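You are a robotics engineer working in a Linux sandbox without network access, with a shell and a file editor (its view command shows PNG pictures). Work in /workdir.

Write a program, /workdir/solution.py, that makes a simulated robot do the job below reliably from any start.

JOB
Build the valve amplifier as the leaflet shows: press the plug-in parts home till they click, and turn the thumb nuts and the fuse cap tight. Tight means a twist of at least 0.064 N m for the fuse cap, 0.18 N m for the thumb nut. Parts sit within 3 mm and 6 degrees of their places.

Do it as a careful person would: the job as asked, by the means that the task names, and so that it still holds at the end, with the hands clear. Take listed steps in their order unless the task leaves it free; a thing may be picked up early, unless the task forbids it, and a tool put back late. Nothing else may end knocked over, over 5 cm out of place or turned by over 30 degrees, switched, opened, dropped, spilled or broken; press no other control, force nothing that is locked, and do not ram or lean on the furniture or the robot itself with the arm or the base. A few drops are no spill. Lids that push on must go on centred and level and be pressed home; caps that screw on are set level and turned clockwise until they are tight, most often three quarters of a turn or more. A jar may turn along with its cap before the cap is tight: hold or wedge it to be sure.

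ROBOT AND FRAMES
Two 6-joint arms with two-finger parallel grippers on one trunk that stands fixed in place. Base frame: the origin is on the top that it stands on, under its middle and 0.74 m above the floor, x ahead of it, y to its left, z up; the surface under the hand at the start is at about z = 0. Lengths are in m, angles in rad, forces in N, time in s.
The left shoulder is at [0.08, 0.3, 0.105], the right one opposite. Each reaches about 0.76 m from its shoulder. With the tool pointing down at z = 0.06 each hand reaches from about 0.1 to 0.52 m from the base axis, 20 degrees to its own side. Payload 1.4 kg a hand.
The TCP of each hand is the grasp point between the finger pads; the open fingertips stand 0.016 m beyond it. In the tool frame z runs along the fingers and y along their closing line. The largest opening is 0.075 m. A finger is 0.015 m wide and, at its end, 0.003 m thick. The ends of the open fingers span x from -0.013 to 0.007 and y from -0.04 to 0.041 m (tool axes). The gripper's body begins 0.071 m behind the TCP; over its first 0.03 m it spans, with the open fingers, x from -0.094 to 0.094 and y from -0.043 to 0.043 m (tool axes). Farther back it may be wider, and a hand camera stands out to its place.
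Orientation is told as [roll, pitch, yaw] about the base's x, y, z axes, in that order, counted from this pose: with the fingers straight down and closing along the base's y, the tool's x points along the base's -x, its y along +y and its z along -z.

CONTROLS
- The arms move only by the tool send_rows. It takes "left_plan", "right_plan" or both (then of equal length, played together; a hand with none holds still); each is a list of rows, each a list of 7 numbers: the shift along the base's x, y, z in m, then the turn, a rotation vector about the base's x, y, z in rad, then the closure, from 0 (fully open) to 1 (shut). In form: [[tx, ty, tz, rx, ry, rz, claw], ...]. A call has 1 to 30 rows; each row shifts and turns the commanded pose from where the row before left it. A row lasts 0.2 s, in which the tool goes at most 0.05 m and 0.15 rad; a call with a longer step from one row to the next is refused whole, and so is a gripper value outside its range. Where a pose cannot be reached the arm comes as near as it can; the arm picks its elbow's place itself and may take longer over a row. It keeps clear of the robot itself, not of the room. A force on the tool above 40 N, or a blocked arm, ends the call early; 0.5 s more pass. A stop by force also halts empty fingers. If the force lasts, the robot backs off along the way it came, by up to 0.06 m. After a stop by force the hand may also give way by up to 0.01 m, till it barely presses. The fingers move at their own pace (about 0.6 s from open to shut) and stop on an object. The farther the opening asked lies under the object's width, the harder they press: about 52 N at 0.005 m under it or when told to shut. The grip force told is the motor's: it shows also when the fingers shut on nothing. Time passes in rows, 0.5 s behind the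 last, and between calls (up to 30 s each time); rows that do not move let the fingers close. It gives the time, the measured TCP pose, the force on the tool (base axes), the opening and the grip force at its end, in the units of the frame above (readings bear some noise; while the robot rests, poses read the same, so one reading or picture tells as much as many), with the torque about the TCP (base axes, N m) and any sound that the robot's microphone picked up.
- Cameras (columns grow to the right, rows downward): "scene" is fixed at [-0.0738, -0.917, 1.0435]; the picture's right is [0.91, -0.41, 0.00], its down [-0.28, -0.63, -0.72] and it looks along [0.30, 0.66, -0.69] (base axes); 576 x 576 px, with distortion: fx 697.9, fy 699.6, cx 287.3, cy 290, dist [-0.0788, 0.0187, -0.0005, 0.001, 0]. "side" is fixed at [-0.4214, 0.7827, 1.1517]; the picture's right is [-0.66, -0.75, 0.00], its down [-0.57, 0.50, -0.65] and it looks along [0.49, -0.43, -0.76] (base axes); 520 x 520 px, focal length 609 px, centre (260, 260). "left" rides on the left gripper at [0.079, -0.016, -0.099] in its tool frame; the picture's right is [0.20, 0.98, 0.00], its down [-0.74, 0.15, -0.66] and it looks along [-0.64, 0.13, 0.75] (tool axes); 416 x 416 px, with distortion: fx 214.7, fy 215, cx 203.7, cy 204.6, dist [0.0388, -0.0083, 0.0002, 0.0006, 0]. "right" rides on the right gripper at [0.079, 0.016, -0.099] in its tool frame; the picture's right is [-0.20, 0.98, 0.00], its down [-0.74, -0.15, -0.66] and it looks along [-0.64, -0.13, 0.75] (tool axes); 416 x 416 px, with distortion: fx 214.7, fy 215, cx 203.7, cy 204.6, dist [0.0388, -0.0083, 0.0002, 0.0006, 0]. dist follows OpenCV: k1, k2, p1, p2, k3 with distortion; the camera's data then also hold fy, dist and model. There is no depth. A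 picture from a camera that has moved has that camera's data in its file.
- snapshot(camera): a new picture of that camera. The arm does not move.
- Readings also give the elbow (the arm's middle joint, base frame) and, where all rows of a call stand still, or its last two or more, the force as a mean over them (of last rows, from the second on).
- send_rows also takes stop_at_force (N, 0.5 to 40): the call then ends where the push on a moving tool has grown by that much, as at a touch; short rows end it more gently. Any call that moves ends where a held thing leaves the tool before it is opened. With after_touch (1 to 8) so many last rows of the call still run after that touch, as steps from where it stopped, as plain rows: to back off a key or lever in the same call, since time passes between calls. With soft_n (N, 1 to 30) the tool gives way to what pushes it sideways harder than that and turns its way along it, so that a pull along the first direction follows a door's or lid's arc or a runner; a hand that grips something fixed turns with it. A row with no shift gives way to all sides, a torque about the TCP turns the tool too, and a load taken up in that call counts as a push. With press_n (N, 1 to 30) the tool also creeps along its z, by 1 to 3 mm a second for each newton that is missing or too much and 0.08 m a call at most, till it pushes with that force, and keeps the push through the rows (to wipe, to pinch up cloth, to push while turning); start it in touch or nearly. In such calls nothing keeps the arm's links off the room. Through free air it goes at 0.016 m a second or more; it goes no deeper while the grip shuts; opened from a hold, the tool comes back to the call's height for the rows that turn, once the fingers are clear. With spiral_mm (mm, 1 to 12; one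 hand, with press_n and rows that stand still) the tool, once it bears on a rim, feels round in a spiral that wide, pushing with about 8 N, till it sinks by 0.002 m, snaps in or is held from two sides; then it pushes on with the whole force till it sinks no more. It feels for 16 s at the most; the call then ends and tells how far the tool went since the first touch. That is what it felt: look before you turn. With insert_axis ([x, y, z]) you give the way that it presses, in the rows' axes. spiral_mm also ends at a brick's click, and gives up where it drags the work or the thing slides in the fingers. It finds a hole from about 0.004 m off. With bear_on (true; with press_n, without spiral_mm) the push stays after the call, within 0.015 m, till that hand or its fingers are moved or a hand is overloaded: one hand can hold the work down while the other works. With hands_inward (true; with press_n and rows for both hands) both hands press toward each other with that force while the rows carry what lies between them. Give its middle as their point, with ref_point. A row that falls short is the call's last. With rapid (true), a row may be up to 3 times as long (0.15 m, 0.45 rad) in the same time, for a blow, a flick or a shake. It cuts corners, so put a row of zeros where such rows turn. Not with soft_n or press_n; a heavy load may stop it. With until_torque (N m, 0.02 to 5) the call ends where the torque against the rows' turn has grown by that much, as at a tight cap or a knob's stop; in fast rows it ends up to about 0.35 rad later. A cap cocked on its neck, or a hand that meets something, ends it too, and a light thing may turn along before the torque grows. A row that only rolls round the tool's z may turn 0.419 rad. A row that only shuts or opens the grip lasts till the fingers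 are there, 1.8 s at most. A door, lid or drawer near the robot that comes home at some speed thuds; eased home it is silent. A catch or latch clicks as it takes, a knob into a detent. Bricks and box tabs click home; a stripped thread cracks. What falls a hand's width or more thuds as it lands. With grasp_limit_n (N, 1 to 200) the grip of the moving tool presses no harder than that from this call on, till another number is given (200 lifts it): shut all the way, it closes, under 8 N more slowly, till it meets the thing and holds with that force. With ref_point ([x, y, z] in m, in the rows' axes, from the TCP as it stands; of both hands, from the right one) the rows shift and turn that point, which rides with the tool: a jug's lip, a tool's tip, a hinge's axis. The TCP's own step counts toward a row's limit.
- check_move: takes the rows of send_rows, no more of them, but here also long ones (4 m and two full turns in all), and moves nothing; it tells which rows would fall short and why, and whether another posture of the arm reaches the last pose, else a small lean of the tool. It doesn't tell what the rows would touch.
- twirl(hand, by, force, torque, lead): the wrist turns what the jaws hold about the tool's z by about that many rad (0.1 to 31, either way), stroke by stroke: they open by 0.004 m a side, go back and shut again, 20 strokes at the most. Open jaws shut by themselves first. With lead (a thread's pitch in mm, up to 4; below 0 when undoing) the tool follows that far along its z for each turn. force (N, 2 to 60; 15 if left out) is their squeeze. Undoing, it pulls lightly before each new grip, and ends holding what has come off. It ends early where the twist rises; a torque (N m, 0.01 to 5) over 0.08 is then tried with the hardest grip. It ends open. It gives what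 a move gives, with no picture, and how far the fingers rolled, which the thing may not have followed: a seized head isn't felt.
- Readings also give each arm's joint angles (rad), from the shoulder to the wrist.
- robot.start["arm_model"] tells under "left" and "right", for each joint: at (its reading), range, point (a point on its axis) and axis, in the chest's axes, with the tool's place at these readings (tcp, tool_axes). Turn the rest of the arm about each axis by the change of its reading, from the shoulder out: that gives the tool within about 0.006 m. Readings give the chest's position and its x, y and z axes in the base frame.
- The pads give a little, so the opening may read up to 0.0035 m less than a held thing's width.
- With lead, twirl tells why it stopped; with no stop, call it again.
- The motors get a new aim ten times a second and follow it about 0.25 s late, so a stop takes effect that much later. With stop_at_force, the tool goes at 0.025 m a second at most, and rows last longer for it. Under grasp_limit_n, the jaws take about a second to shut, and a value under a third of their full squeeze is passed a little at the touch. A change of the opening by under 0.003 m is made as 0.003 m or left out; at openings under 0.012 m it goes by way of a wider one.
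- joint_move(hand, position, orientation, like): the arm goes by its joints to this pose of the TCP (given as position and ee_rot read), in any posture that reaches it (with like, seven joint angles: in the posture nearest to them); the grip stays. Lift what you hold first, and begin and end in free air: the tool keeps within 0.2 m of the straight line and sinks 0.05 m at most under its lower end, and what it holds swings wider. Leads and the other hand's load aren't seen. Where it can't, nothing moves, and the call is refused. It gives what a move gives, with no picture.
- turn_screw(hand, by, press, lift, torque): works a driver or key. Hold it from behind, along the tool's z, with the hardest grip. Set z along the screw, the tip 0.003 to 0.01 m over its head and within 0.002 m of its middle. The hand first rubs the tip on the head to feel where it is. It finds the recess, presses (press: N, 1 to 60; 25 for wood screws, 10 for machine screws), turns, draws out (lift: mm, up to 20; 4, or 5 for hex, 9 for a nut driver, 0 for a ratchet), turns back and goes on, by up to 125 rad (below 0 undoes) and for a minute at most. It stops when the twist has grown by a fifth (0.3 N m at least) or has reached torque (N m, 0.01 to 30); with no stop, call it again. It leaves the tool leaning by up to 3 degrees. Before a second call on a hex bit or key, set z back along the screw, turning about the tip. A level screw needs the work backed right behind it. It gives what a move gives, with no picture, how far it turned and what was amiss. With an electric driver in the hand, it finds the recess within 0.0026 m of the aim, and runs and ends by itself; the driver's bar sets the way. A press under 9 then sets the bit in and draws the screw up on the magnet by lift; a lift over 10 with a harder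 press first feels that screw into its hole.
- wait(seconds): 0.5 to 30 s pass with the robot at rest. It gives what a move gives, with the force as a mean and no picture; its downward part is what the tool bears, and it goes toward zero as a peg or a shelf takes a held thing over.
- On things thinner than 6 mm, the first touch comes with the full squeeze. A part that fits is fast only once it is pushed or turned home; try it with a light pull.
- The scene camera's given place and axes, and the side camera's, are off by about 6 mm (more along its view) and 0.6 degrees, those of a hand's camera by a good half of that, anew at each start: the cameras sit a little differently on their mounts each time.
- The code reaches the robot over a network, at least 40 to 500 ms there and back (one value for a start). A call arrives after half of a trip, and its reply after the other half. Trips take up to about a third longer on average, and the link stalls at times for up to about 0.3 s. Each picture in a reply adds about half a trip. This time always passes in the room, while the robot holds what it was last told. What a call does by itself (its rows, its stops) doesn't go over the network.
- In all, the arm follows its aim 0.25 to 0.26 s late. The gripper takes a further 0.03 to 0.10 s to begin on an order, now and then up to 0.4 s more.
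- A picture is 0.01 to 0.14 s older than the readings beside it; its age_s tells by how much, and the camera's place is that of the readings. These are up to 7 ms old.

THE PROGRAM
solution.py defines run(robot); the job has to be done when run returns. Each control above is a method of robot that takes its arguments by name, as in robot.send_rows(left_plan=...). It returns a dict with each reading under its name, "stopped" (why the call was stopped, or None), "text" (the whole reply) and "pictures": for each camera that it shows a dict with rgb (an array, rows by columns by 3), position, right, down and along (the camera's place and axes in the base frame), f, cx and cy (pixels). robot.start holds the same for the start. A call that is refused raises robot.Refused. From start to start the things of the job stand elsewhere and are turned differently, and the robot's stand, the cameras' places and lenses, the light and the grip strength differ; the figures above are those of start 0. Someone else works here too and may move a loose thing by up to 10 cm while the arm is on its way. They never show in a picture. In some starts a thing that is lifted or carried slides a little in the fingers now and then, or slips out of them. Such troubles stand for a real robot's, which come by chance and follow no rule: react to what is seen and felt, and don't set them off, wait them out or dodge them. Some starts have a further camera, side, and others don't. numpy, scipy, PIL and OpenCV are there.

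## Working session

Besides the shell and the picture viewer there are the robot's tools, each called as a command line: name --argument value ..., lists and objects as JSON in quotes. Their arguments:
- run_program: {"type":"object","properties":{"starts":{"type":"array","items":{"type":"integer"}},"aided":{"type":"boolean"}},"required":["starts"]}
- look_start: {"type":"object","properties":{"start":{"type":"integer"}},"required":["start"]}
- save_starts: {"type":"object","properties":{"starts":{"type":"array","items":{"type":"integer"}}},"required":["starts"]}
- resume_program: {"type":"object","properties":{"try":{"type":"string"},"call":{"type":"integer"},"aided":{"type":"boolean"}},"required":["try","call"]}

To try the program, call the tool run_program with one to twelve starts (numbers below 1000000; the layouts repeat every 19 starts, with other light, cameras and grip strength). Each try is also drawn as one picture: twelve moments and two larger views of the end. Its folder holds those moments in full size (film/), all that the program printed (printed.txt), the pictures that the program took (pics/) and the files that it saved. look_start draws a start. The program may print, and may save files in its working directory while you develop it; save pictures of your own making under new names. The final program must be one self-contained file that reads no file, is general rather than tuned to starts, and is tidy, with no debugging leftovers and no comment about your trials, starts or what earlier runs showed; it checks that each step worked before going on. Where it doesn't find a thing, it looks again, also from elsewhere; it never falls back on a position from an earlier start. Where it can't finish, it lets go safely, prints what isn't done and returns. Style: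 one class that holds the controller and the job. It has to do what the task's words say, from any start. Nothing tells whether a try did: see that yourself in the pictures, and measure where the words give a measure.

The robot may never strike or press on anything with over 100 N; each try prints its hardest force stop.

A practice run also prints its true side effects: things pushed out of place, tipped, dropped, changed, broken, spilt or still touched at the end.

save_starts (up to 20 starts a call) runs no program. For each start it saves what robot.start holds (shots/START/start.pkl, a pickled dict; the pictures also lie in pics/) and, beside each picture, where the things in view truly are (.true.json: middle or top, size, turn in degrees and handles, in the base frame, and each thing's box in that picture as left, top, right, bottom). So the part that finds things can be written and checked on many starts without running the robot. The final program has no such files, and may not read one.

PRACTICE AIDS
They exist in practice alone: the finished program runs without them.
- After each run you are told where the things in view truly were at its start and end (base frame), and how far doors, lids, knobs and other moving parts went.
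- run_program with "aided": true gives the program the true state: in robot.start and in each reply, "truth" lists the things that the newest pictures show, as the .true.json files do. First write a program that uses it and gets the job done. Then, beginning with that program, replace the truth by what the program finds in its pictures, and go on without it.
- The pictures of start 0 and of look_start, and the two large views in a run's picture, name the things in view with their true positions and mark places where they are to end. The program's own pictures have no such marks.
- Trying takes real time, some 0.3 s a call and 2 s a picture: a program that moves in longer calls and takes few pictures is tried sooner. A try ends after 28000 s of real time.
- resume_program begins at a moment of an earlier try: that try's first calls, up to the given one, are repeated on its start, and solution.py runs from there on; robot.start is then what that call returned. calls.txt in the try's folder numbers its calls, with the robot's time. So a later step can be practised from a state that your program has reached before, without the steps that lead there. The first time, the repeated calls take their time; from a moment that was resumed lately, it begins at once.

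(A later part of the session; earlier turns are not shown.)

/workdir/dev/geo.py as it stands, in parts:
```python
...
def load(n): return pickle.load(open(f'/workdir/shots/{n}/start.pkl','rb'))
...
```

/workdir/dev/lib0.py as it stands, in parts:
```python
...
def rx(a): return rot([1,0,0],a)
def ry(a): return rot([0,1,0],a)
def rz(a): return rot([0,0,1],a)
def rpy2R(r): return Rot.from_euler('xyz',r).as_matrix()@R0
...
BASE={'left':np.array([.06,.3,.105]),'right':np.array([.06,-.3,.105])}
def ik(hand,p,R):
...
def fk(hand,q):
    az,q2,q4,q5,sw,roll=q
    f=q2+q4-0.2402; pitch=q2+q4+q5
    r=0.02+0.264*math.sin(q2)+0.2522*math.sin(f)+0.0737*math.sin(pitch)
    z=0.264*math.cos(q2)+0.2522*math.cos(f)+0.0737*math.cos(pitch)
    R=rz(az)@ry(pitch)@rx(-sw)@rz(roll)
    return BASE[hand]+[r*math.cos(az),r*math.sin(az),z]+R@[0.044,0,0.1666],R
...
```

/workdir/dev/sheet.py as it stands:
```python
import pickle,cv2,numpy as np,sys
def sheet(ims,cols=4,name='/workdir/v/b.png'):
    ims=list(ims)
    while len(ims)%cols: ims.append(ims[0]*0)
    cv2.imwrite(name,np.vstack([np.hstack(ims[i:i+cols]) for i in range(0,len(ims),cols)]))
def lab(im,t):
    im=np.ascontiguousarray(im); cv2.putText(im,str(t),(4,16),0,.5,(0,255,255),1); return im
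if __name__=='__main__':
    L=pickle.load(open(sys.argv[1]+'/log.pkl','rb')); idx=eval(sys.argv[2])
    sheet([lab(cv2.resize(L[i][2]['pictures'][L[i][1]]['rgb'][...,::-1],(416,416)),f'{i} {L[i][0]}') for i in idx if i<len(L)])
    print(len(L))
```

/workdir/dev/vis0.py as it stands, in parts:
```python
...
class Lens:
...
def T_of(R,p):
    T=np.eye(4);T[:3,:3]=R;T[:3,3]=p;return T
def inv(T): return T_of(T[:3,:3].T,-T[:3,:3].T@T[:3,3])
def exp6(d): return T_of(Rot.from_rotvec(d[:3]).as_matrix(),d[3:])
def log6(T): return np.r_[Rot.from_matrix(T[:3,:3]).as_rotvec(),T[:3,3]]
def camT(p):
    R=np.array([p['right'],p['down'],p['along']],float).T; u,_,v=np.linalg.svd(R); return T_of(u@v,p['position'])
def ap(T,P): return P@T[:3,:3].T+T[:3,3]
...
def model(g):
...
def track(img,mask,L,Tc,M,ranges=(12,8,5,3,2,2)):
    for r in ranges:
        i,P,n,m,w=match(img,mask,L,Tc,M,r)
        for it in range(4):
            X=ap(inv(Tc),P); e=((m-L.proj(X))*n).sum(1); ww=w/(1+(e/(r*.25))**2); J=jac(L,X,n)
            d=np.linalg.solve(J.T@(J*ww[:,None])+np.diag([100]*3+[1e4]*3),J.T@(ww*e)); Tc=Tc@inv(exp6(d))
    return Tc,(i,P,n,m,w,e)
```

run_program --starts '[18,16,17]' --aided true

```text
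start 18: the program ran to its end; ended at 290 s after 236 calls; force stops 0; side effects: none; picture: runs/005_start18/film.png
truly, at the start (base frame, m): amplifier chassis middle [0.311, 0.03, 0.055], turned -89.0 degrees; ceramic fuse middle [0.32, 0.28, 0.024], turned -90.0 degrees; output transformer middle [0.273, -0.291, 0.021], turned 126.0 degrees; output transformer middle [0.576, -0.305, 0.021], turned 153.0 degrees; valve guard middle [0.342, -0.403, 0.017], turned 0.0 degrees; rectifier valve middle [0.519, 0.06, 0.015], turned 89.0 degrees; fuse cap middle [0.453, -0.174, 0.012], turned -170.0 degrees; input valve middle [0.243, 0.27, 0.011], turned -17.0 degrees; output valve middle [0.438, 0.511, 0.011], turned 16.0 degrees; screening can middle [0.143, 0.479, 0.013], turned -168.0 degrees; capacitor middle [0.157, 0.338, 0.018], turned 138.0 degrees; fluted knob middle [0.306, -0.497, 0.01], turned 60.0 degrees; thumb nut middle [0.489, -0.248, 0.007], turned 38.0 degrees; thumb nut middle [0.409, -0.19, 0.007], turned -79.0 degrees; input valve middle [0.225, 0.409, 0.011], turned 121.0 degrees; output valve middle [0.317, 0.533, 0.011], turned 134.0 degrees
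truly, at the end (base frame, m): amplifier chassis middle [0.311, 0.03, 0.055], turned -89.0 degrees; output transformer middle [0.273, -0.291, 0.021], turned 126.0 degrees; output transformer middle [0.576, -0.305, 0.021], turned 153.0 degrees; valve guard middle [0.342, -0.403, 0.017], turned 0.0 degrees; rectifier valve middle [0.519, 0.06, 0.015], turned 89.0 degrees; fuse cap middle [0.453, -0.174, 0.012], turned -170.0 degrees; input valve middle [0.243, 0.27, 0.011], turned -17.0 degrees; output valve middle [0.438, 0.511, 0.011], turned 16.0 degrees; screening can middle [0.143, 0.479, 0.013], turned -168.0 degrees; capacitor middle [0.157, 0.338, 0.018], turned 138.0 degrees; fluted knob middle [0.306, -0.497, 0.01], turned 60.0 degrees; thumb nut middle [0.489, -0.248, 0.007], turned 38.0 degrees; thumb nut middle [0.409, -0.19, 0.007], turned -79.0 degrees; input valve middle [0.225, 0.409, 0.011], turned 121.0 degrees; output valve middle [0.317, 0.533, 0.011], turned 134.0 degrees; screening can middle [0.502, 0.258, 0.013], turned 98.0 degrees
[-1.8 -0.2  1.2  1.7  4.  -3.3]
joint 3 [ -1.6  -6.8  -4.9 -10.8 -12.5  -3.3   4.7   8.1  11.3   9.6  13.5  15.2
  14.6   8.8   2.8  -2.7]
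   others [-3.   1.2  0.1 -2.7  3.6 -2.6]
joint 4 [-1.4 -4.9 -6.4 -4.4 -8.1 -2.8  0.1  5.5  5.8 10.9 12.  13.4  9.3  1.3
 -4.9 -3.1]
   others [-1.7 -1.5  2.5 -2.4 -3.1 -3.1]
joint 5 [ -7.8  -7.7 -10.6 -10.7  -9.9  -4.9  -2.    3.    6.4  11.8   6.2   3.5
   6.6   1.6  -4.2  -9.5]
   others [-2.1  1.1  0.3 -0.9  0.7 -9.5]
time 48.404674768447876
left [ 0.5  3.9 -8.5 16.  10.6 12.4] [-1. -1.  1. -1. -1. -1.]
left [-0.7 -0.4  0.3 -7.  -7.9  7.5] [-1.  1. -1.  1.  1. -1.]
left [-0.8 -1.1  2.5 -7.7 -8.7  6.4] [-1.  1. -1.  1.  1. -1.]
left [ 6.   1.2 -4.5 14.3 -7.1 11.7] [-1. -1.  1. -1. -1. -1.]
left [  4.5   2.   -0.1  -8.  -12.   11.9] [ 1.  1. -1.  1.  1. -1.]
left [ 2.4  0.6  3.9  0.8  6.9 -1.5] [ 1.  1. -1. -1. -1.  1.]
left [ 3.1 -2.9  0.2 -5.6 -7.1 -6.5] [-1.  1. -1.  1.  1.  1.]
left [ -3.4   4.2   0.   -1.8  11.5 -12. ] [ 1. -1. -1. -1. -1.  1.]
left [ 0.1  4.7  0.3  3.3  7.5 -9.5] [ 1. -1.  1. -1. -1.  1.]
left [ -2.9   1.    7.4 -12.9  11.6 -13.5] [ 1. -1. -1.  1. -1.  1.]
left [-2.3 -3.4  6.5 -7.  -4.4 -6.8] [-1.  1. -1.  1.  1.  1.]
left [  1.5   8.8 -19.3  10.3   6.6  -4.5] [ 1.  1. -1. -1. -1.  1.]
left [ 2.7  7.4 -5.4 12.2  8.2 -3. ] [ 1. -1.  1. -1. -1.  1.]
left [ 0.9 -1.8  2.9 -5.5 -5.3  5.2] [-1.  1. -1.  1.  1. -1.]
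right [-1.6 -3.9  1.1  7.3 -6.8  1.8] [ 1.  1.  1. -1.  1. -1.]
right [-0.7 -5.4  1.3 -7.9  5.9 -7.5] [ 1.  1. -1.  1. -1.  1.]
right [ -2.4  -6.6   2.9   3.2 -12.7 -12.7] [-1.  1. -1.  1.  1.  1.]
right [ -1.4  11.  -12.2   2.   -6.2 -10.1] [-1. -1.  1.  1.  1.  1.]
right [-1.1  3.8 -2.6 12.3  4.  -8.6] [ 1. -1.  1. -1. -1.  1.]
right [-1.6  7.3 -5.7  9.7  3.1  6.4] [ 1. -1.  1. -1. -1. -1.]
right [ -1.3  -7.8   9.4 -10.4   8.  -12.4] [-1.  1. -1.  1. -1.  1.]
right [ 4.1  5.6 -4.5 12.9 -8.3 14.4] [ 1. -1.  1. -1.  1. -1.]
right [-1.9 -3.4  4.2 -8.   9.   2.9] [ 1.  1. -1.  1. -1. -1.]
right [-4.4 -5.8  5.7 -6.6 -6.1  2.9] [-1.  1. -1.  1.  1. -1.]
right [  0.9  -5.3  -5.7  19.3 -10.   -8.3] [ 1.  1.  1. -1.  1.  1.]
right [ -3.3   1.9  -2.7  -5.5  -2.5 -13.2] [-1. -1.  1.  1.  1.  1.]
right [-10.7   0.3  -2.3 -10.2  12.    1.3] [ 1. -1.  1.  1. -1. -1.]
right [ 0.1 -0.5 -5.  -5.2 -6.4  5.8] [-1.  1. -1.  1.  1. -1.]
0 0.075
0.2 0.06
0.4 0.045
0.6 0.0301
0.8 0.015
0.9 0.008
1 0.0
0 0.075
0.2 0.06
0.4 0.045
0.6 0.0301
0.8 0.015
0.9 0.008
1 0.0
wall end 1798637290.0933511 194.90699005126953

start 16: the program ran to its end; ended at 293 s after 236 calls; force stops 0; side effects: none; picture: runs/005_start16/film.png
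truly, at the start (base frame, m): amplifier chassis middle [0.32, -0.07, 0.055], turned -90.0 degrees; output transformer middle [0.49, -0.052, 0.021], turned 141.0 degrees; output transformer middle [0.357, -0.348, 0.021], turned -149.0 degrees; valve guard middle [0.299, -0.487, 0.017], turned -2.0 degrees; rectifier valve middle [0.563, 0.187, 0.015], turned 36.0 degrees; fuse cap middle [0.473, -0.336, 0.012], turned -5.0 degrees; input valve middle [0.286, 0.122, 0.011], turned -26.0 degrees; output valve middle [0.506, 0.06, 0.011], turned -174.0 degrees; screening can middle [0.085, 0.066, 0.013], turned 81.0 degrees; capacitor middle [0.547, 0.323, 0.018], turned 151.0 degrees; fluted knob middle [0.46, -0.554, 0.01], turned 18.0 degrees; thumb nut middle [0.436, -0.41, 0.007], turned -96.0 degrees; thumb nut middle [0.529, -0.34, 0.007], turned 152.0 degrees; input valve middle [0.443, 0.329, 0.011], turned 43.0 degrees; output valve middle [0.163, 0.283, 0.011], turned 133.0 degrees; screening can middle [0.255, 0.249, 0.013], turned -44.0 degrees
truly, at the end (base frame, m): amplifier chassis middle [0.32, -0.07, 0.055], turned -90.0 degrees; output transformer middle [0.49, -0.052, 0.021], turned 141.0 degrees; output transformer middle [0.357, -0.348, 0.021], turned -149.0 degrees; valve guard middle [0.299, -0.487, 0.017], turned -2.0 degrees; rectifier valve middle [0.563, 0.187, 0.015], turned 36.0 degrees; fuse cap middle [0.473, -0.336, 0.012], turned -5.0 degrees; input valve middle [0.286, 0.122, 0.011], turned -26.0 degrees; screening can middle [0.085, 0.066, 0.013], turned 81.0 degrees; capacitor middle [0.547, 0.323, 0.018], turned 151.0 degrees; fluted knob middle [0.46, -0.554, 0.01], turned 18.0 degrees; thumb nut middle [0.436, -0.41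, 0.007], turned -96.0 degrees; thumb nut middle [0.529, -0.34, 0.007], turned 152.0 degrees; input valve middle [0.443, 0.329, 0.011], turned 43.0 degrees; output valve middle [0.163, 0.283, 0.011], turned 133.0 degrees; screening can middle [0.255, 0.249, 0.013], turned -44.0 degrees; capacitor middle [0.311, 0.387, 0.018], turned 50.0 degrees
  0.3 -3.9]
joint 3 [ -3.7  -7.3 -11.9  -8.1 -10.2  -5.6   0.3   3.9   7.9   8.8  11.3  15.1
   7.5   2.9  -2.6  -6.1]
   others [ 1.   0.   3.7 -6.1 -1.  -3.4]
joint 4 [ -4.7  -7.  -12.7  -7.3 -10.4  -1.    4.1   6.2   3.2   6.4   5.2   8.2
   4.8  -3.1  -2.2  -9.4]
   others [ 2.  -1.5  6.  -5.9 -9.4 -2.6]
joint 5 [-7.3 -9.6 -9.4 -8.8 -7.1 -2.1  1.9  6.5 11.4 15.1 12.9  9.2 11.7  6.4
  1.7 -3.3]
   others [ 1.2 -0.8  3.9 -5.6 -2.  -3.3]
time 49.15231156349182
left [-3.5 -5.5  1.2 10.5 12.9  6.7] [-1.  1.  1. -1. -1. -1.]
left [-0.7 -3.5  3.1  4.6 -5.7 12.9] [ 1.  1. -1. -1.  1. -1.]
left [  2.7 -10.   14.7 -17.7  -4.8  10.1] [-1.  1. -1.  1.  1. -1.]
left [  1.    4.    6.3 -10.9  -5.8 -14.4] [-1. -1. -1.  1.  1.  1.]
left [ -3.4 -15.8  22.6 -18.7  -6.  -10.2] [ 1.  1. -1.  1.  1.  1.]
left [ 1.6 -1.4  5.2  9.3  7.5 11.2] [-1. -1.  1. -1. -1. -1.]
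left [-3.9  0.6  2.4  8.7 -4.1  2.1] [-1. -1.  1. -1.  1. -1.]
left [ -2.9  -0.1   5.6 -14.4  -1.7   4.8] [-1. -1.  1.  1.  1. -1.]
left [ -3.1 -12.4   9.3  -6.4   8.4   6.3] [ 1.  1. -1.  1. -1. -1.]
left [ -0.4   4.8  -2.6  10.2   6.2 -11.1] [ 1. -1.  1. -1. -1.  1.]
left [  0.4  -2.1   7.1 -12.5   7.6 -11.4] [ 1. -1. -1.  1. -1.  1.]
left [  1.4   8.1  -7.4   6.9 -10.3 -10.4] [-1. -1.  1. -1.  1.  1.]
left [ -1.   -2.9  -3.4  -4.5 -13.8  -4.2] [-1.  1. -1.  1.  1. -1.]
left [ -2.7  -0.2   5.9   4.8   9.8 -14. ] [ 1. -1.  1. -1. -1.  1.]
right [-6.3  4.2 -5.3 12.4 -7.1 -0.3] [ 1. -1.  1. -1.  1. -1.]
right [-2.2 -3.6  2.4 -2.9  7.9  5.1] [ 1.  1. -1.  1. -1. -1.]
right [ -3.5  -1.2   1.7  -7.3   9.5 -13.1] [ 1. -1.  1.  1. -1.  1.]
right [-0.9 -2.2  1.8  7.6 12.7 -5.6] [-1. -1.  1. -1. -1.  1.]
right [  7.   -2.    0.1   7.1 -10.   -4.1] [ 1.  1.  1. -1.  1.  1.]
right [-0.1 -2.9  2.9 -4.7  8.7  8. ] [ 1.  1. -1.  1. -1. -1.]
right [ 0.7 -1.9  1.1  7.1 -7.6 -8.7] [-1.  1. -1. -1.  1.  1.]
right [ 3.6 -4.   1.5 -5.7  7.4 -6. ] [ 1.  1. -1.  1. -1.  1.]
right [ 1.9 -9.   7.  -9.1  5.2 -9.5] [-1.  1. -1.  1. -1.  1.]
right [ 0.7  9.1 -5.2  7.8 -7.8 -9.7] [-1. -1.  1. -1.  1.  1.]
right [ -5.8  -0.1   1.6   5.9  10.5 -11.5] [ 1. -1.  1. -1. -1.  1.]
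right [-1.4 -8.9  6.5 -9.   9.  -7.2] [ 1.  1. -1.  1. -1.  1.]
right [-7.   2.7  0.4  8.6  0.1 -0.7] [ 1. -1.  1. -1.  1. -1.]
right [-1.7 -2.4  2.7 -6.8  9.6  5.5] [ 1.  1. -1.  1. -1. -1.]
0 0.0749
0.2 0.06
0.4 0.0451
0.6 0.03
0.8 0.0149
0.9 0.0079
1 0.0
0 0.0749
0.2 0.06
0.4 0.0451
0.6 0.03
0.8 0.0149
0.9 0.0079
1 0.0
wall end 1798637294.5034442 198.8523609638214

start 17: the program ran to its end; ended at 338 s after 236 calls; force stops 0; side effects: none; picture: runs/005_start17/film.png
truly, at the start (base frame, m): amplifier chassis middle [0.258, 0.012, 0.055], turned 71.0 degrees; output transformer middle [0.478, -0.167, 0.021], turned -94.0 degrees; output transformer middle [0.631, -0.297, 0.021], turned -142.0 degrees; valve guard middle [0.462, -0.42, 0.017], turned 0.0 degrees; rectifier valve middle [0.434, 0.248, 0.015], turned 56.0 degrees; fuse cap middle [0.248, -0.392, 0.012], turned 100.0 degrees; input valve middle [0.208, 0.474, 0.011], turned 82.0 degrees; output valve middle [0.613, 0.435, 0.011], turned -174.0 degrees; screening can middle [0.184, 0.265, 0.013], turned -168.0 degrees; capacitor middle [0.191, 0.399, 0.018], turned 117.0 degrees; fluted knob middle [0.208, -0.237, 0.01], turned 10.0 degrees; thumb nut middle [0.436, -0.235, 0.007], turned 172.0 degrees; thumb nut middle [0.294, -0.229, 0.007], turned -26.0 degrees; input valve middle [0.335, 0.534, 0.011], turned 25.0 degrees; output valve middle [0.384, 0.451, 0.011], turned -89.0 degrees; screening can middle [0.47, 0.45, 0.013], turned -151.0 degrees
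truly, at the end (base frame, m): amplifier chassis middle [0.258, 0.012, 0.055], turned 71.0 degrees; output transformer middle [0.478, -0.167, 0.021], turned -94.0 degrees; output transformer middle [0.631, -0.297, 0.021], turned -142.0 degrees; valve guard middle [0.462, -0.42, 0.017], turned 0.0 degrees; rectifier valve middle [0.434, 0.248, 0.015], turned 56.0 degrees; fuse cap middle [0.248, -0.392, 0.012], turned 100.0 degrees; input valve middle [0.208, 0.474, 0.011], turned 82.0 degrees; output valve middle [0.613, 0.435, 0.011], turned -174.0 degrees; screening can middle [0.184, 0.265, 0.013], turned -168.0 degrees; capacitor middle [0.191, 0.399, 0.018], turned 117.0 degrees; fluted knob middle [0.208, -0.237, 0.01], turned 10.0 degrees; thumb nut middle [0.436, -0.235, 0.007], turned 172.0 degrees; thumb nut middle [0.294, -0.229, 0.007], turned -26.0 degrees; input valve middle [0.335, 0.534, 0.011], turned 25.0 degrees; output valve middle [0.384, 0.451, 0.011], turned -89.0 degrees; screening can middle [0.47, 0.45, 0.013], turned -151.0 degrees
-2.8]
joint 3 [-3.1 -7.6 -8.3 -9.4 -8.2 -1.8  3.7  8.6 13.  15.8 15.  19.9  7.8 -0.3
 -3.8 -8.5]
   others [ 0.4 -4.6  6.6 -8.5  1.3 -2.2]
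joint 4 [ -1.4  -5.1  -8.4 -13.4  -9.1  -4.2   1.3   3.6   8.9  10.8  16.4  12.
  13.8   6.5   1.8  -3. ]
   others [ 3.1 -3.   5.9 -6.3 -3.  -3.3]
joint 5 [ -7.8 -12.8 -18.2  -7.7 -12.6  -7.6  -0.5   2.3   7.3  11.   16.2  13.1
  11.    6.3   0.3  -4.6]
   others [ 1.6 -2.8  4.  -4.6 -2.2 -4.6]
time 58.86620879173279
left [-5.1 -3.5 -0.6 12.2 14.5  4.4] [-1. -1.  1. -1. -1. -1.]
left [  0.6  -4.5   9.3   8.  -13.6  15.6] [ 1.  1. -1. -1.  1. -1.]
left [  1.1  -4.5   6.2  -9.9 -11.5  14.9] [-1.  1. -1.  1.  1. -1.]
left [ -0.    0.8   4.9 -10.8   8.5  -9.6] [-1. -1.  1.  1. -1.  1.]
left [-2.3 -4.4  5.3 -9.7 -5.7  7.6] [-1.  1. -1.  1.  1. -1.]
left [ -1.1  -3.6   5.8  -8.5  -7.3 -10.8] [-1.  1. -1.  1.  1.  1.]
left [ -1.9  -2.3   5.3   3.1  14.7 -10.7] [ 1. -1.  1. -1. -1.  1.]
left [-1.3 -0.1  3.9  8.2 11.  -9.5] [ 1. -1.  1. -1. -1.  1.]
left [ -5.3  -4.5   9.5 -10.9  14.4 -14.1] [ 1. -1. -1.  1. -1.  1.]
left [ -1.5  -1.3   2.7  -4.4 -10.6 -12.2] [-1.  1. -1.  1.  1.  1.]
left [ -1.6  -5.8   4.3   6.8   9.4 -11.8] [ 1.  1. -1. -1. -1.  1.]
left [-1.7  2.4  3.7  4.   7.9 -9. ] [-1. -1.  1. -1. -1.  1.]
left [ -0.1  -2.1   0.6  -2.8 -14.7  10. ] [-1.  1. -1.  1.  1. -1.]
left [-3.4  4.8 -0.7  4.6  7.7  8.1] [ 1. -1.  1. -1. -1. -1.]
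right [ -1.1  -3.9   0.5  -8.7 -11.8  -8. ] [ 1.  1. -1.  1.  1.  1.]
right [-3.4 -5.3  5.   6.3 10.7  9.8] [ 1.  1. -1. -1. -1. -1.]
right [ -1.5  -3.    3.1  -9.6   9.9 -11. ] [ 1.  1. -1.  1. -1.  1.]
right [ 0.9 -7.   8.2 -9.5  6.2 -8.6] [-1.  1. -1.  1. -1.  1.]
right [-3.4  7.6 -6.3 14.2 -7.7  9.6] [ 1. -1.  1. -1.  1. -1.]
right [ -1.    4.2  -2.1   7.1 -10.9  12.6] [-1. -1.  1. -1.  1. -1.]
right [-2.6  2.3 -1.9 10.8 11.4 10.3] [ 1. -1.  1. -1. -1. -1.]
right [-5.1  0.1  0.6 -9.3 13.9  2.9] [ 1.  1. -1.  1. -1. -1.]
right [ -3.   -0.9   0.3 -12.9  16.2 -11.6] [ 1. -1.  1.  1. -1.  1.]
right [ -3.7   2.4  -2.3  10.   -7.  -10.5] [-1. -1.  1. -1.  1.  1.]
right [ 0.3  1.5 -1.  -2.2 10.6 12.2] [ 1.  1. -1.  1. -1. -1.]
right [-1.2 -5.5  7.9  7.9 -7.9  5.7] [-1.  1. -1. -1.  1. -1.]
right [ 1.3  3.4 -2.6 13.3  8.1 -6.2] [ 1. -1.  1. -1. -1.  1.]
right [  2.2  -1.4   8.4 -16.3 -12.5  -8.2] [-1.  1. -1.  1.  1.  1.]
0 0.075
0.2 0.06
0.4 0.045
0.6 0.03
0.8 0.015
0.9 0.0081
1 0.0
0 0.075
0.2 0.06
0.4 0.045
0.6 0.03
0.8 0.015
0.9 0.0081
1 0.0
wall end 1798637317.4697268 222.49683713912964
```

```bash
cd /workdir; head -12 runs/005_start18/printed.txt;  python3 dev/sheet.py runs/005_start18 "[28,30,32,34,35,37,39,41]+list(range(42,54))"
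```

```text
wall start 1798637095.1863616
settle [0.2502 0.3406 0.2849] [ 0.8562  0.4021 -0.3246] 0.052
settle [0.2502 0.3406 0.2849] [ 0.8562  0.4021 -0.3246] 0.039
settle [0.2502 0.3406 0.2849] [ 0.8562  0.4021 -0.3246] 0.025
joint 0 [-5.5 -2.7 -2.8 -6.6 -4.3 -0.8  1.5 -1.  -2.7 -4.5  1.4  2.2  3.1  1.2
  1.4  0.3]
   others [ 0.3  0.1 -1.4  1.9  1.9 -3.2]
joint 1 [-4.1 -7.6 -9.6  3.  -2.9  3.8  6.8  0.5  5.7  5.8  5.7  8.2  5.7  0.3
 -3.1 -5.3]
   others [-2.9 -5.3  2.4  1.5  4.5 -4.2]
joint 2 [-2.1 -2.3  2.5  4.8 -0.4  1.6  6.4 -4.2 -1.8 -1.5  6.   7.5 -1.4 -6.2
  4.7  1.2]
64
```

View /workdir/v/b.png

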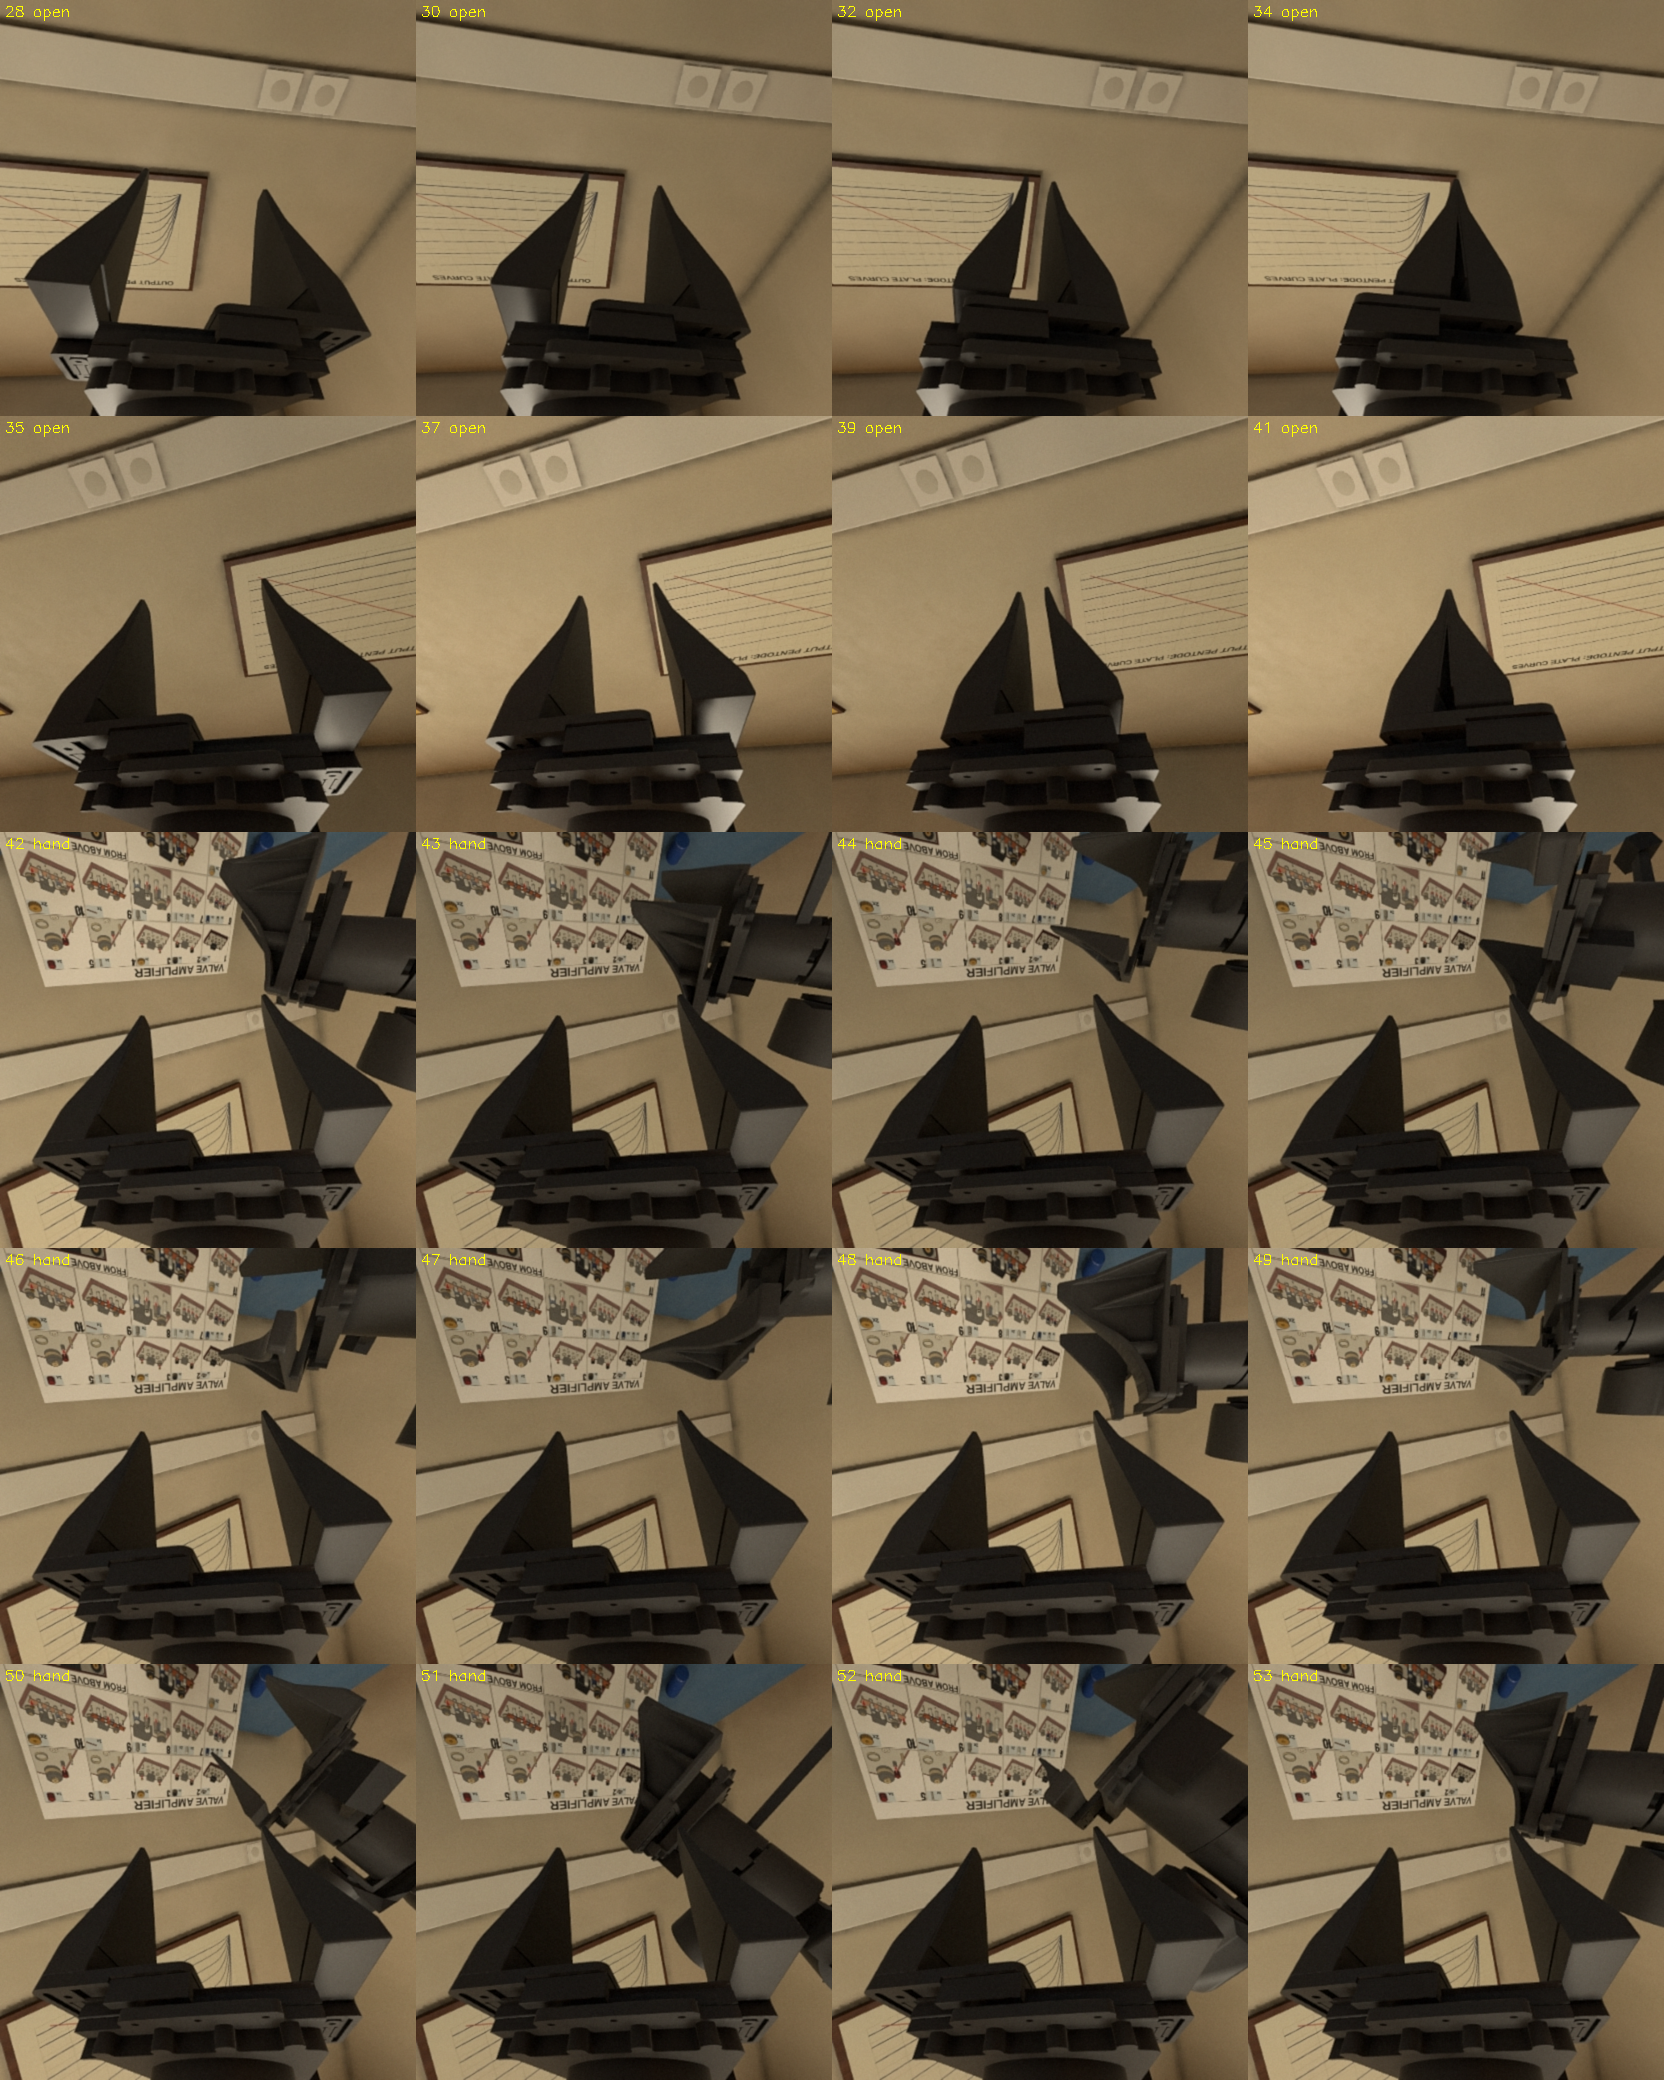

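```bash
cd /workdir/dev; cat > kin2.py <<'EOF'
from vis0 import *; from zoom import *; from lib0 import *
from scipy.optimize import least_squares
import sys
np.set_printoptions(precision=2,suppress=True,linewidth=170)
G,_=pickle.load(open('poses18b.pkl','rb')); G.update(rr=20.5,ri=18.3)
S=.98
for k in G: G[k]=(G[k]-53)*S+53 if k in('pz','bz','b0','sz','rz','oz','fz','tz','qz','q2','kz','mz') else G[k]*S
G['bx']=165;G['by']=115
M=model(G)
def frames(h,q):
    az,q2,q4,q5,sw,roll=q; out=[]
    T=T_of(rz(az),BASE[h]); out.append((T,2,1))
    T=T@T_of(ry(q2),[.02,0,0]); out.append((T,1,1))
    T=T@T_of(ry(q4-.2402),[0,0,.264]); out.append((T,1,1))
    T=T@T_of(ry(q5+.2402),[0,0,.2522]); out.append((T,1,1))
    T=T@T_of(rx(-sw),[0,0,.0737]); out.append((T,0,-1))
    T=T@T_of(rz(roll),[0,0,0]); out.append((T,2,1))
    return out
def tau(h,q):
    f=frames(h,q); mass=[(1,1.3,[0,0,.13]),(2,1.0,[0.01,0,.125]),(3,.45,[0,0,.05]),(4,.4,[0,0,.02]),(5,.5,[0.01,0,.07])]
    t=np.zeros(6)
    for j,(T,a,s) in enumerate(f):
        for k,m,c in mass:
            if k>=j: t[j]+=s*T[:3,a]@np.cross(ap(f[k][0],np.array(c))-T[:3,3],[0,0,-9.81*m])
    return t
def calib(n,ch):
    Lg=pickle.load(open(f'../runs/005_start{n}/log.pkl','rb')); Tch=T_of(rz(np.radians(ch[2])),[ch[0],ch[1],0]); data=[]; Cs={}
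    for h in BASE:
        V=[l for l in Lg if l[0]=='chassis' and l[1]==h]; P=[l[2]['pictures'][h] for l in V]; L=Lens(P[0])
        o=[l[2]['pictures'][h]['rgb'] for l in Lg if l[0]=='open' and l[1]==h][0]
        mask=(cv2.GaussianBlur(o.max(2),(0,0),1)>.6*np.median(o[:150].max(2))).astype(np.uint8); mask[320:]=0; mask[:155]=1; mask=cv2.erode(mask,np.ones((9,9)))
        C=np.array([log6(inv(T_of(rpy2R(l[3][h+'_ee_rot']),l[3][h+'_position']))@camT(p)) for l,p in zip(V,P)]); print(h,C.mean(0)*1e3,C.std(0)*1e3); C=Cs[h]=exp6(C.mean(0))
        off=np.zeros(6); F=lambda q:T_of(*fk(h,q)[::-1])
        for k,p in enumerate(P):
            T=camT(p)@inv(C); q=ik(h,T[:3,3],T[:3,:3]); img=cv2.GaussianBlur(p['rgb'].astype(np.float32),(0,0),.6); best=None
            for o in ([off] if k else [np.r_[0,0,0,a,b,c] for a in(-.05,0,.05) for b in(-.05,0,.05) for c in (-.07,0,.07)]):
                Tc,(i,PP,nn,m,w,e)=track(img,mask,L,inv(Tch)@F(q+o)@C,M,(12,8,5,3,2,2)); sc=(w*(abs(e)<.7)).sum()
                if best is None or sc>best[0]: best=(sc,Tc,len(e))
            data.append((h,q,best[1],best[0]/best[2],tau(h,q)))
            if k==0 or best[0]/best[2]>.6:
                T=Tch@best[1]@inv(C); qq=ik(h,T[:3,3],T[:3,:3]); off=qq-q
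    print(np.array([d[3] for d in data]))
    for comp in (0,1):
        def res(x):
            Tc=T_of(rz(x[0]),[*x[1:4]])@Tch; r=[]
            for h,q,p,sc,t in data:
                y=x[5:23] if h=='left' else x[23:41]
                p=p.copy(); p[:3,3]=(p[:3,3]-[0,0,.053])*(1+x[4])+[0,0,.053]
                r.append(log6(inv(T_of(*fk(h,q+y[:6]+comp*y[12:]*t)[::-1])@Cs[h]@exp6(y[6:12]))@Tc@p)*[500,500,500,2000,2000,2000])
            sg=np.r_[[.05]*6,[.005]*3,[.003]*3,[.005]*3,[.02]*3]
            return np.r_[np.ravel(r),x[:5]/[.005,.0003,.0003,.01,.03],x[5:23]/sg,x[23:]/sg]
        s=least_squares(res,np.zeros(41),loss='soft_l1'); r=s.fun[:6*len(data)].reshape(-1,6)
        print('rms',r.std(0)/[500/57.3,500/57.3,500/57.3,2,2,2],'chassis',s.x[:5]*1e3)
        for y in (s.x[5:23],s.x[23:]): print('   off',np.degrees(y[:6]),'cam',y[6:12]*1e3,'comp',y[12:]*1e3)
        if comp==0: out={h:(y[:6],Cs[h],Cs[h]@exp6(y[6:12])) for h,y in (('left',s.x[5:23]),('right',s.x[23:]))}
    pickle.dump(out,open(f'cal{n}.pkl','wb'))
if __name__=='__main__':
  for n,ch in ((18,(.311,.03,-89)),(16,(.32,-.07,-90)),(17,(.258,.012,71))): calib(n,ch)
EOF
time python3 kin2.py
```

```text
left [-598.24 -488.31 1303.22   78.45  -15.69  -99.29] [0.92 1.32 0.77 0.91 0.67 0.18]
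right [-514.2  -632.07 1690.73   79.     16.25  -99.91] [1.02 1.12 0.67 0.3  0.23 0.11]
[0.72 0.71 0.71 0.7  0.67 0.56 0.7  0.71 0.75 0.79 0.71 0.65 0.67 0.69 0.73 0.71 0.61 0.64 0.66 0.7  0.67 0.7  0.75 0.68 0.68 0.71 0.76 0.45]
rms [0.97 0.6  0.25 4.44 5.35 1.01] chassis [23.16  8.93  3.46 -8.43  2.36]
   off [ 0.71  0.72  1.02 -0.51  3.37  5.12] cam [ 7.98  0.54  1.48 -0.67 -2.57 -1.41] comp [ 0.  0.  0. -0. -0. -0.]
   off [ 1.97  0.36  1.07 -4.91 -0.65  2.04] cam [ 2.7  -0.22 -0.54  2.02  1.26  0.28] comp [0. 0. 0. 0. 0. 0.]
rms [1.02 0.55 0.23 4.32 5.22 0.91] chassis [23.86  8.64  4.08 -5.9   0.27]
   off [0.79 0.68 0.03 0.01 3.34 5.15] cam [ 8.09  0.65  1.62 -0.76 -2.31 -1.31] comp [ 0.   -0.17  2.33 -4.23  5.77 13.31]
   off [ 2.12  0.82 -1.47 -4.29 -0.63  2.16] cam [ 1.87 -1.46 -1.56  1.82  0.73  1.2 ] comp [-0.   -1.11  5.95  0.45 14.06 13.78]
left [-599.25 -487.49 1304.84   79.06  -15.7   -99.11] [0.9  0.92 0.62 0.55 1.06 0.17]
right [-514.97 -632.8  1691.08   78.73   16.45  -99.71] [1.09 0.91 0.52 0.23 0.46 0.2 ]
[0.73 0.6  0.61 0.75 0.73 0.74 0.75 0.78 0.71 0.75 0.78 0.78 0.68 0.74 0.77 0.7  0.73 0.75 0.7  0.74 0.63 0.72 0.58 0.64 0.64 0.66 0.75 0.76]
rms [0.25 0.23 0.15 0.89 0.99 0.81] chassis [ 2.11 -0.26  0.05  0.82  2.89]
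   off [ 0.84  0.04  0.05  0.99 -0.83 -2.07] cam [  7.23   3.38   2.06   0.37   1.33 -10.62] comp [ 0.  0. -0.  0. -0. -0.]
   off [-0.17 -0.01  0.33  0.62 -0.42  1.94] cam [ 0.75  2.59  2.37  0.42 -0.83 -1.19] comp [0. 0. 0. 0. 0. 0.]
rms [0.21 0.23 0.11 0.84 1.02 0.61] chassis [ 2.17 -0.51  0.08  0.74  1.9 ]
   off [ 0.82 -0.23  0.02  0.84 -0.81 -2.1 ] cam [  8.86   2.72   1.64   0.36   0.8  -10.04] comp [-0.    0.49 -0.02 10.82 18.65 13.08]
   off [-0.13  0.5   5.41  0.2  -0.42  1.97] cam [ 0.26  2.4   2.24  0.39 -0.21 -1.64] comp [  0.    -1.81 -17.5   12.58   0.99  13.75]
left [-598.48 -487.42 1303.55   79.96  -15.92  -99.85] [1.48 1.77 0.99 0.8  1.22 0.39]
right [-515.05 -631.76 1690.35   78.73   16.2   -99.8 ] [1.34 1.37 0.81 0.4  0.49 0.16]
[0.72 0.73 0.72 0.66 0.68 0.71 0.67 0.68 0.68 0.7  0.68 0.74 0.71 0.65 0.71 0.68 0.77 0.74 0.77 0.7  0.71 0.66 0.77 0.74 0.74 0.64 0.69 0.76]
rms [0.26 0.19 0.22 0.63 0.67 1.06] chassis [-15.91   9.62  -0.42  -3.99   3.07]
   off [-0.49  0.87 -0.67 -2.63 -0.97  2.84] cam [ 1.17 -0.8  -0.5   0.47  0.85  2.09] comp [ 0. -0.  0. -0. -0.  0.]
   off [-0.1   0.22  1.02 -1.53 -3.51  0.5 ] cam [0.45 4.37 3.26 0.75 1.06 5.  ] comp [0. 0. 0. 0. 0. 0.]
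rms [0.27 0.18 0.2  0.7  0.61 1.09] chassis [-12.82   8.59  -0.14  -3.69   2.51]
   off [-0.63  0.32  0.94 -2.75 -0.97  2.53] cam [0.27 0.54 0.59 0.55 1.86 1.24] comp [ -0.     1.09  -3.97 -10.94   0.98  18.83]
   off [ 0.13  0.6   0.6  -1.46 -3.51  0.53] cam [-0.77  3.76  2.9   0.71  1.05  5.04] comp [ -0.    -0.9    0.97  -0.69  -7.84 -12.93]
real	0m27.150s
user	0m37.917s
sys	0m0.210s
```

```bash
cd /workdir/dev; cat > t1.py <<'EOF'
from vis0 import *; from lib0 import *
np.set_printoptions(precision=2,suppress=True,linewidth=170)
for n in (18,16,17):
  Lg=pickle.load(open(f'../runs/005_start{n}/log.pkl','rb'))
  for h in BASE:
    V=[l for l in Lg if l[1]==h and l[0]!='hand']; A=[];b=[];A2=[];b2=[]
    for l in V:
        T=T_of(rpy2R(l[3][h+'_ee_rot']),l[3][h+'_position']); C=camT(l[2]['pictures'][h])
        A.append(np.c_[T[:3,:3],np.eye(3)]); b.append(C[:3,3]-T[:3,3])
    A=np.vstack(A);b=np.concatenate(b); x=np.linalg.lstsq(A,b,rcond=None)[0]
    print(n,h,x*1e3,'res',(A@x-b).std()*1e3, {k:l[2]['pictures'][h][k] for k in('f','fy','cx','cy')})
EOF
python3 t1.py
sed -i "s/T=camT(p)@inv(C); q=ik(h,T\[:3,3\],T\[:3,:3\]);/q=(qread(h,V[k][3][h+'_joint angles'])+ik(h,V[k][3][h+'_position'],rpy2R(V[k][3][h+'_ee_rot'])))\/2;/; s/data.append((h,q,best\[1\],best\[0\]\/best\[2\],tau(h,q)))/data+=[(h,q,best[1],best[0]\/best[2],tau(h,q))]*int(best[0]\/best[2]>.58)/; s/C=Cs\[h\]=exp6(C.mean(0))/C=Cs[h]=exp6(np.r_[C.mean(0)[:3],CAMP[h]])/" kin2.py; python3 kin2.py | grep -v '^\[' | grep -v '^left\|^right'
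```

```text
18 left [ 78.99 -16.41 -99.46   1.37   0.35  -0.04] res 0.14512604156969072 {'f': 214.7, 'fy': 215.0, 'cx': 203.7, 'cy': 204.6}
18 right [ 78.92  16.43 -99.35  -0.03  -0.47   0.42] res 0.13792262519335377 {'f': 214.7, 'fy': 215.0, 'cx': 203.7, 'cy': 204.6}
16 left [ 78.28 -16.23 -98.7   -0.95   1.2   -0.16] res 0.1516855147585449 {'f': 214.7, 'fy': 215.0, 'cx': 203.7, 'cy': 204.6}
16 right [ 78.98  16.4  -99.18   0.27   0.19   0.69] res 0.1859144359295939 {'f': 214.7, 'fy': 215.0, 'cx': 203.7, 'cy': 204.6}
17 left [ 79.01 -16.42 -99.43  -0.55   1.74  -0.08] res 0.17182679560354602 {'f': 214.7, 'fy': 215.0, 'cx': 203.7, 'cy': 204.6}
17 right [ 79.05  16.35 -99.4    0.52  -0.     0.57] res 0.1707461138050496 {'f': 214.7, 'fy': 215.0, 'cx': 203.7, 'cy': 204.6}
rms [0.22 0.18 0.22 0.93 0.71 0.89] chassis [26.33  8.2   2.82 -7.64  3.23]
   off [ 0.84  0.77  0.87 -0.32  3.29  5.07] cam [ 6.95  1.39  2.57 -1.11 -2.13 -2.14] comp [-0. -0.  0.  0.  0. -0.]
   off [ 1.96  0.39  0.81 -4.59 -0.5   1.87] cam [ 0.99 -0.14 -0.6   2.42  1.47 -0.64] comp [0. 0. 0. 0. 0. 0.]
rms [0.18 0.16 0.21 0.83 0.77 0.8 ] chassis [27.34  7.78  3.02 -4.96  1.24]
   off [ 0.86  0.56 -2.35  0.37  3.27  5.03] cam [ 6.84  1.57  2.86 -1.27 -2.16 -1.77] comp [-0.    0.53  9.87 -6.88  8.94 12.59]
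   off [ 2.08  0.78 -1.14 -4.06 -0.46  1.94] cam [ 0.18 -1.32 -1.6   2.23  1.15  0.01] comp [ 0.   -0.98  4.11  3.93 15.65 17.67]
rms [0.16 0.21 0.15 0.76 0.94 0.72] chassis [-1.53 -0.27 -0.09  0.36 -0.83]
   off [ 0.7  -0.04  0.31  0.84 -0.82 -2.03] cam [ 7.28  2.78  1.82  0.1   1.55 -9.19] comp [ 0.  0.  0.  0. -0. -0.]
   off [-0.35 -0.13  0.8   0.29 -0.39  2.  ] cam [ 0.62  2.04  1.7   0.87  0.01 -1.6 ] comp [0. 0. 0. 0. 0. 0.]
rms [0.14 0.21 0.12 0.77 0.87 0.56] chassis [-1.63 -0.46 -0.13 -0.07 -0.62]
   off [ 0.68 -0.26  0.49  0.64 -0.8  -2.04] cam [ 8.86  2.14  1.39  0.06  0.96 -8.8 ] comp [ 0.    0.39 -0.65 11.5  17.15  6.59]
   off [-0.32  0.17  5.14 -0.12 -0.39  2.02] cam [ 0.19  1.91  1.61  0.87  0.43 -2.03] comp [ -0.    -1.18 -14.8   11.78  -0.66  15.56]
rms [0.25 0.18 0.21 0.53 0.64 0.95] chassis [-17.36   9.25  -0.95  -2.57   1.73]
   off [-0.52  0.74 -0.65 -2.41 -1.03  2.91] cam [-0.04 -0.59 -0.14  0.08  1.49  1.36] comp [-0. -0. -0. -0. -0. -0.]
   off [-0.21  0.22  0.72 -1.2  -3.42  0.45] cam [0.02 3.5  2.47 1.12 1.56 4.38] comp [0. 0. 0. 0. 0. 0.]
rms [0.27 0.17 0.19 0.58 0.58 0.96] chassis [-13.73   8.07  -0.53  -2.34   1.51]
   off [-0.65  0.03  1.88 -2.63 -1.02  2.56] cam [-0.84  0.82  1.05  0.12  2.63  0.37] comp [-0.    1.32 -6.84 -7.24  1.46 22.84]
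   off [ 0.07  0.59  0.27 -1.11 -3.41  0.51] cam [-1.17  2.85  2.05  1.09  1.44  4.45] comp [  0.    -0.85   0.93  -0.41  -6.04 -11.47]
```

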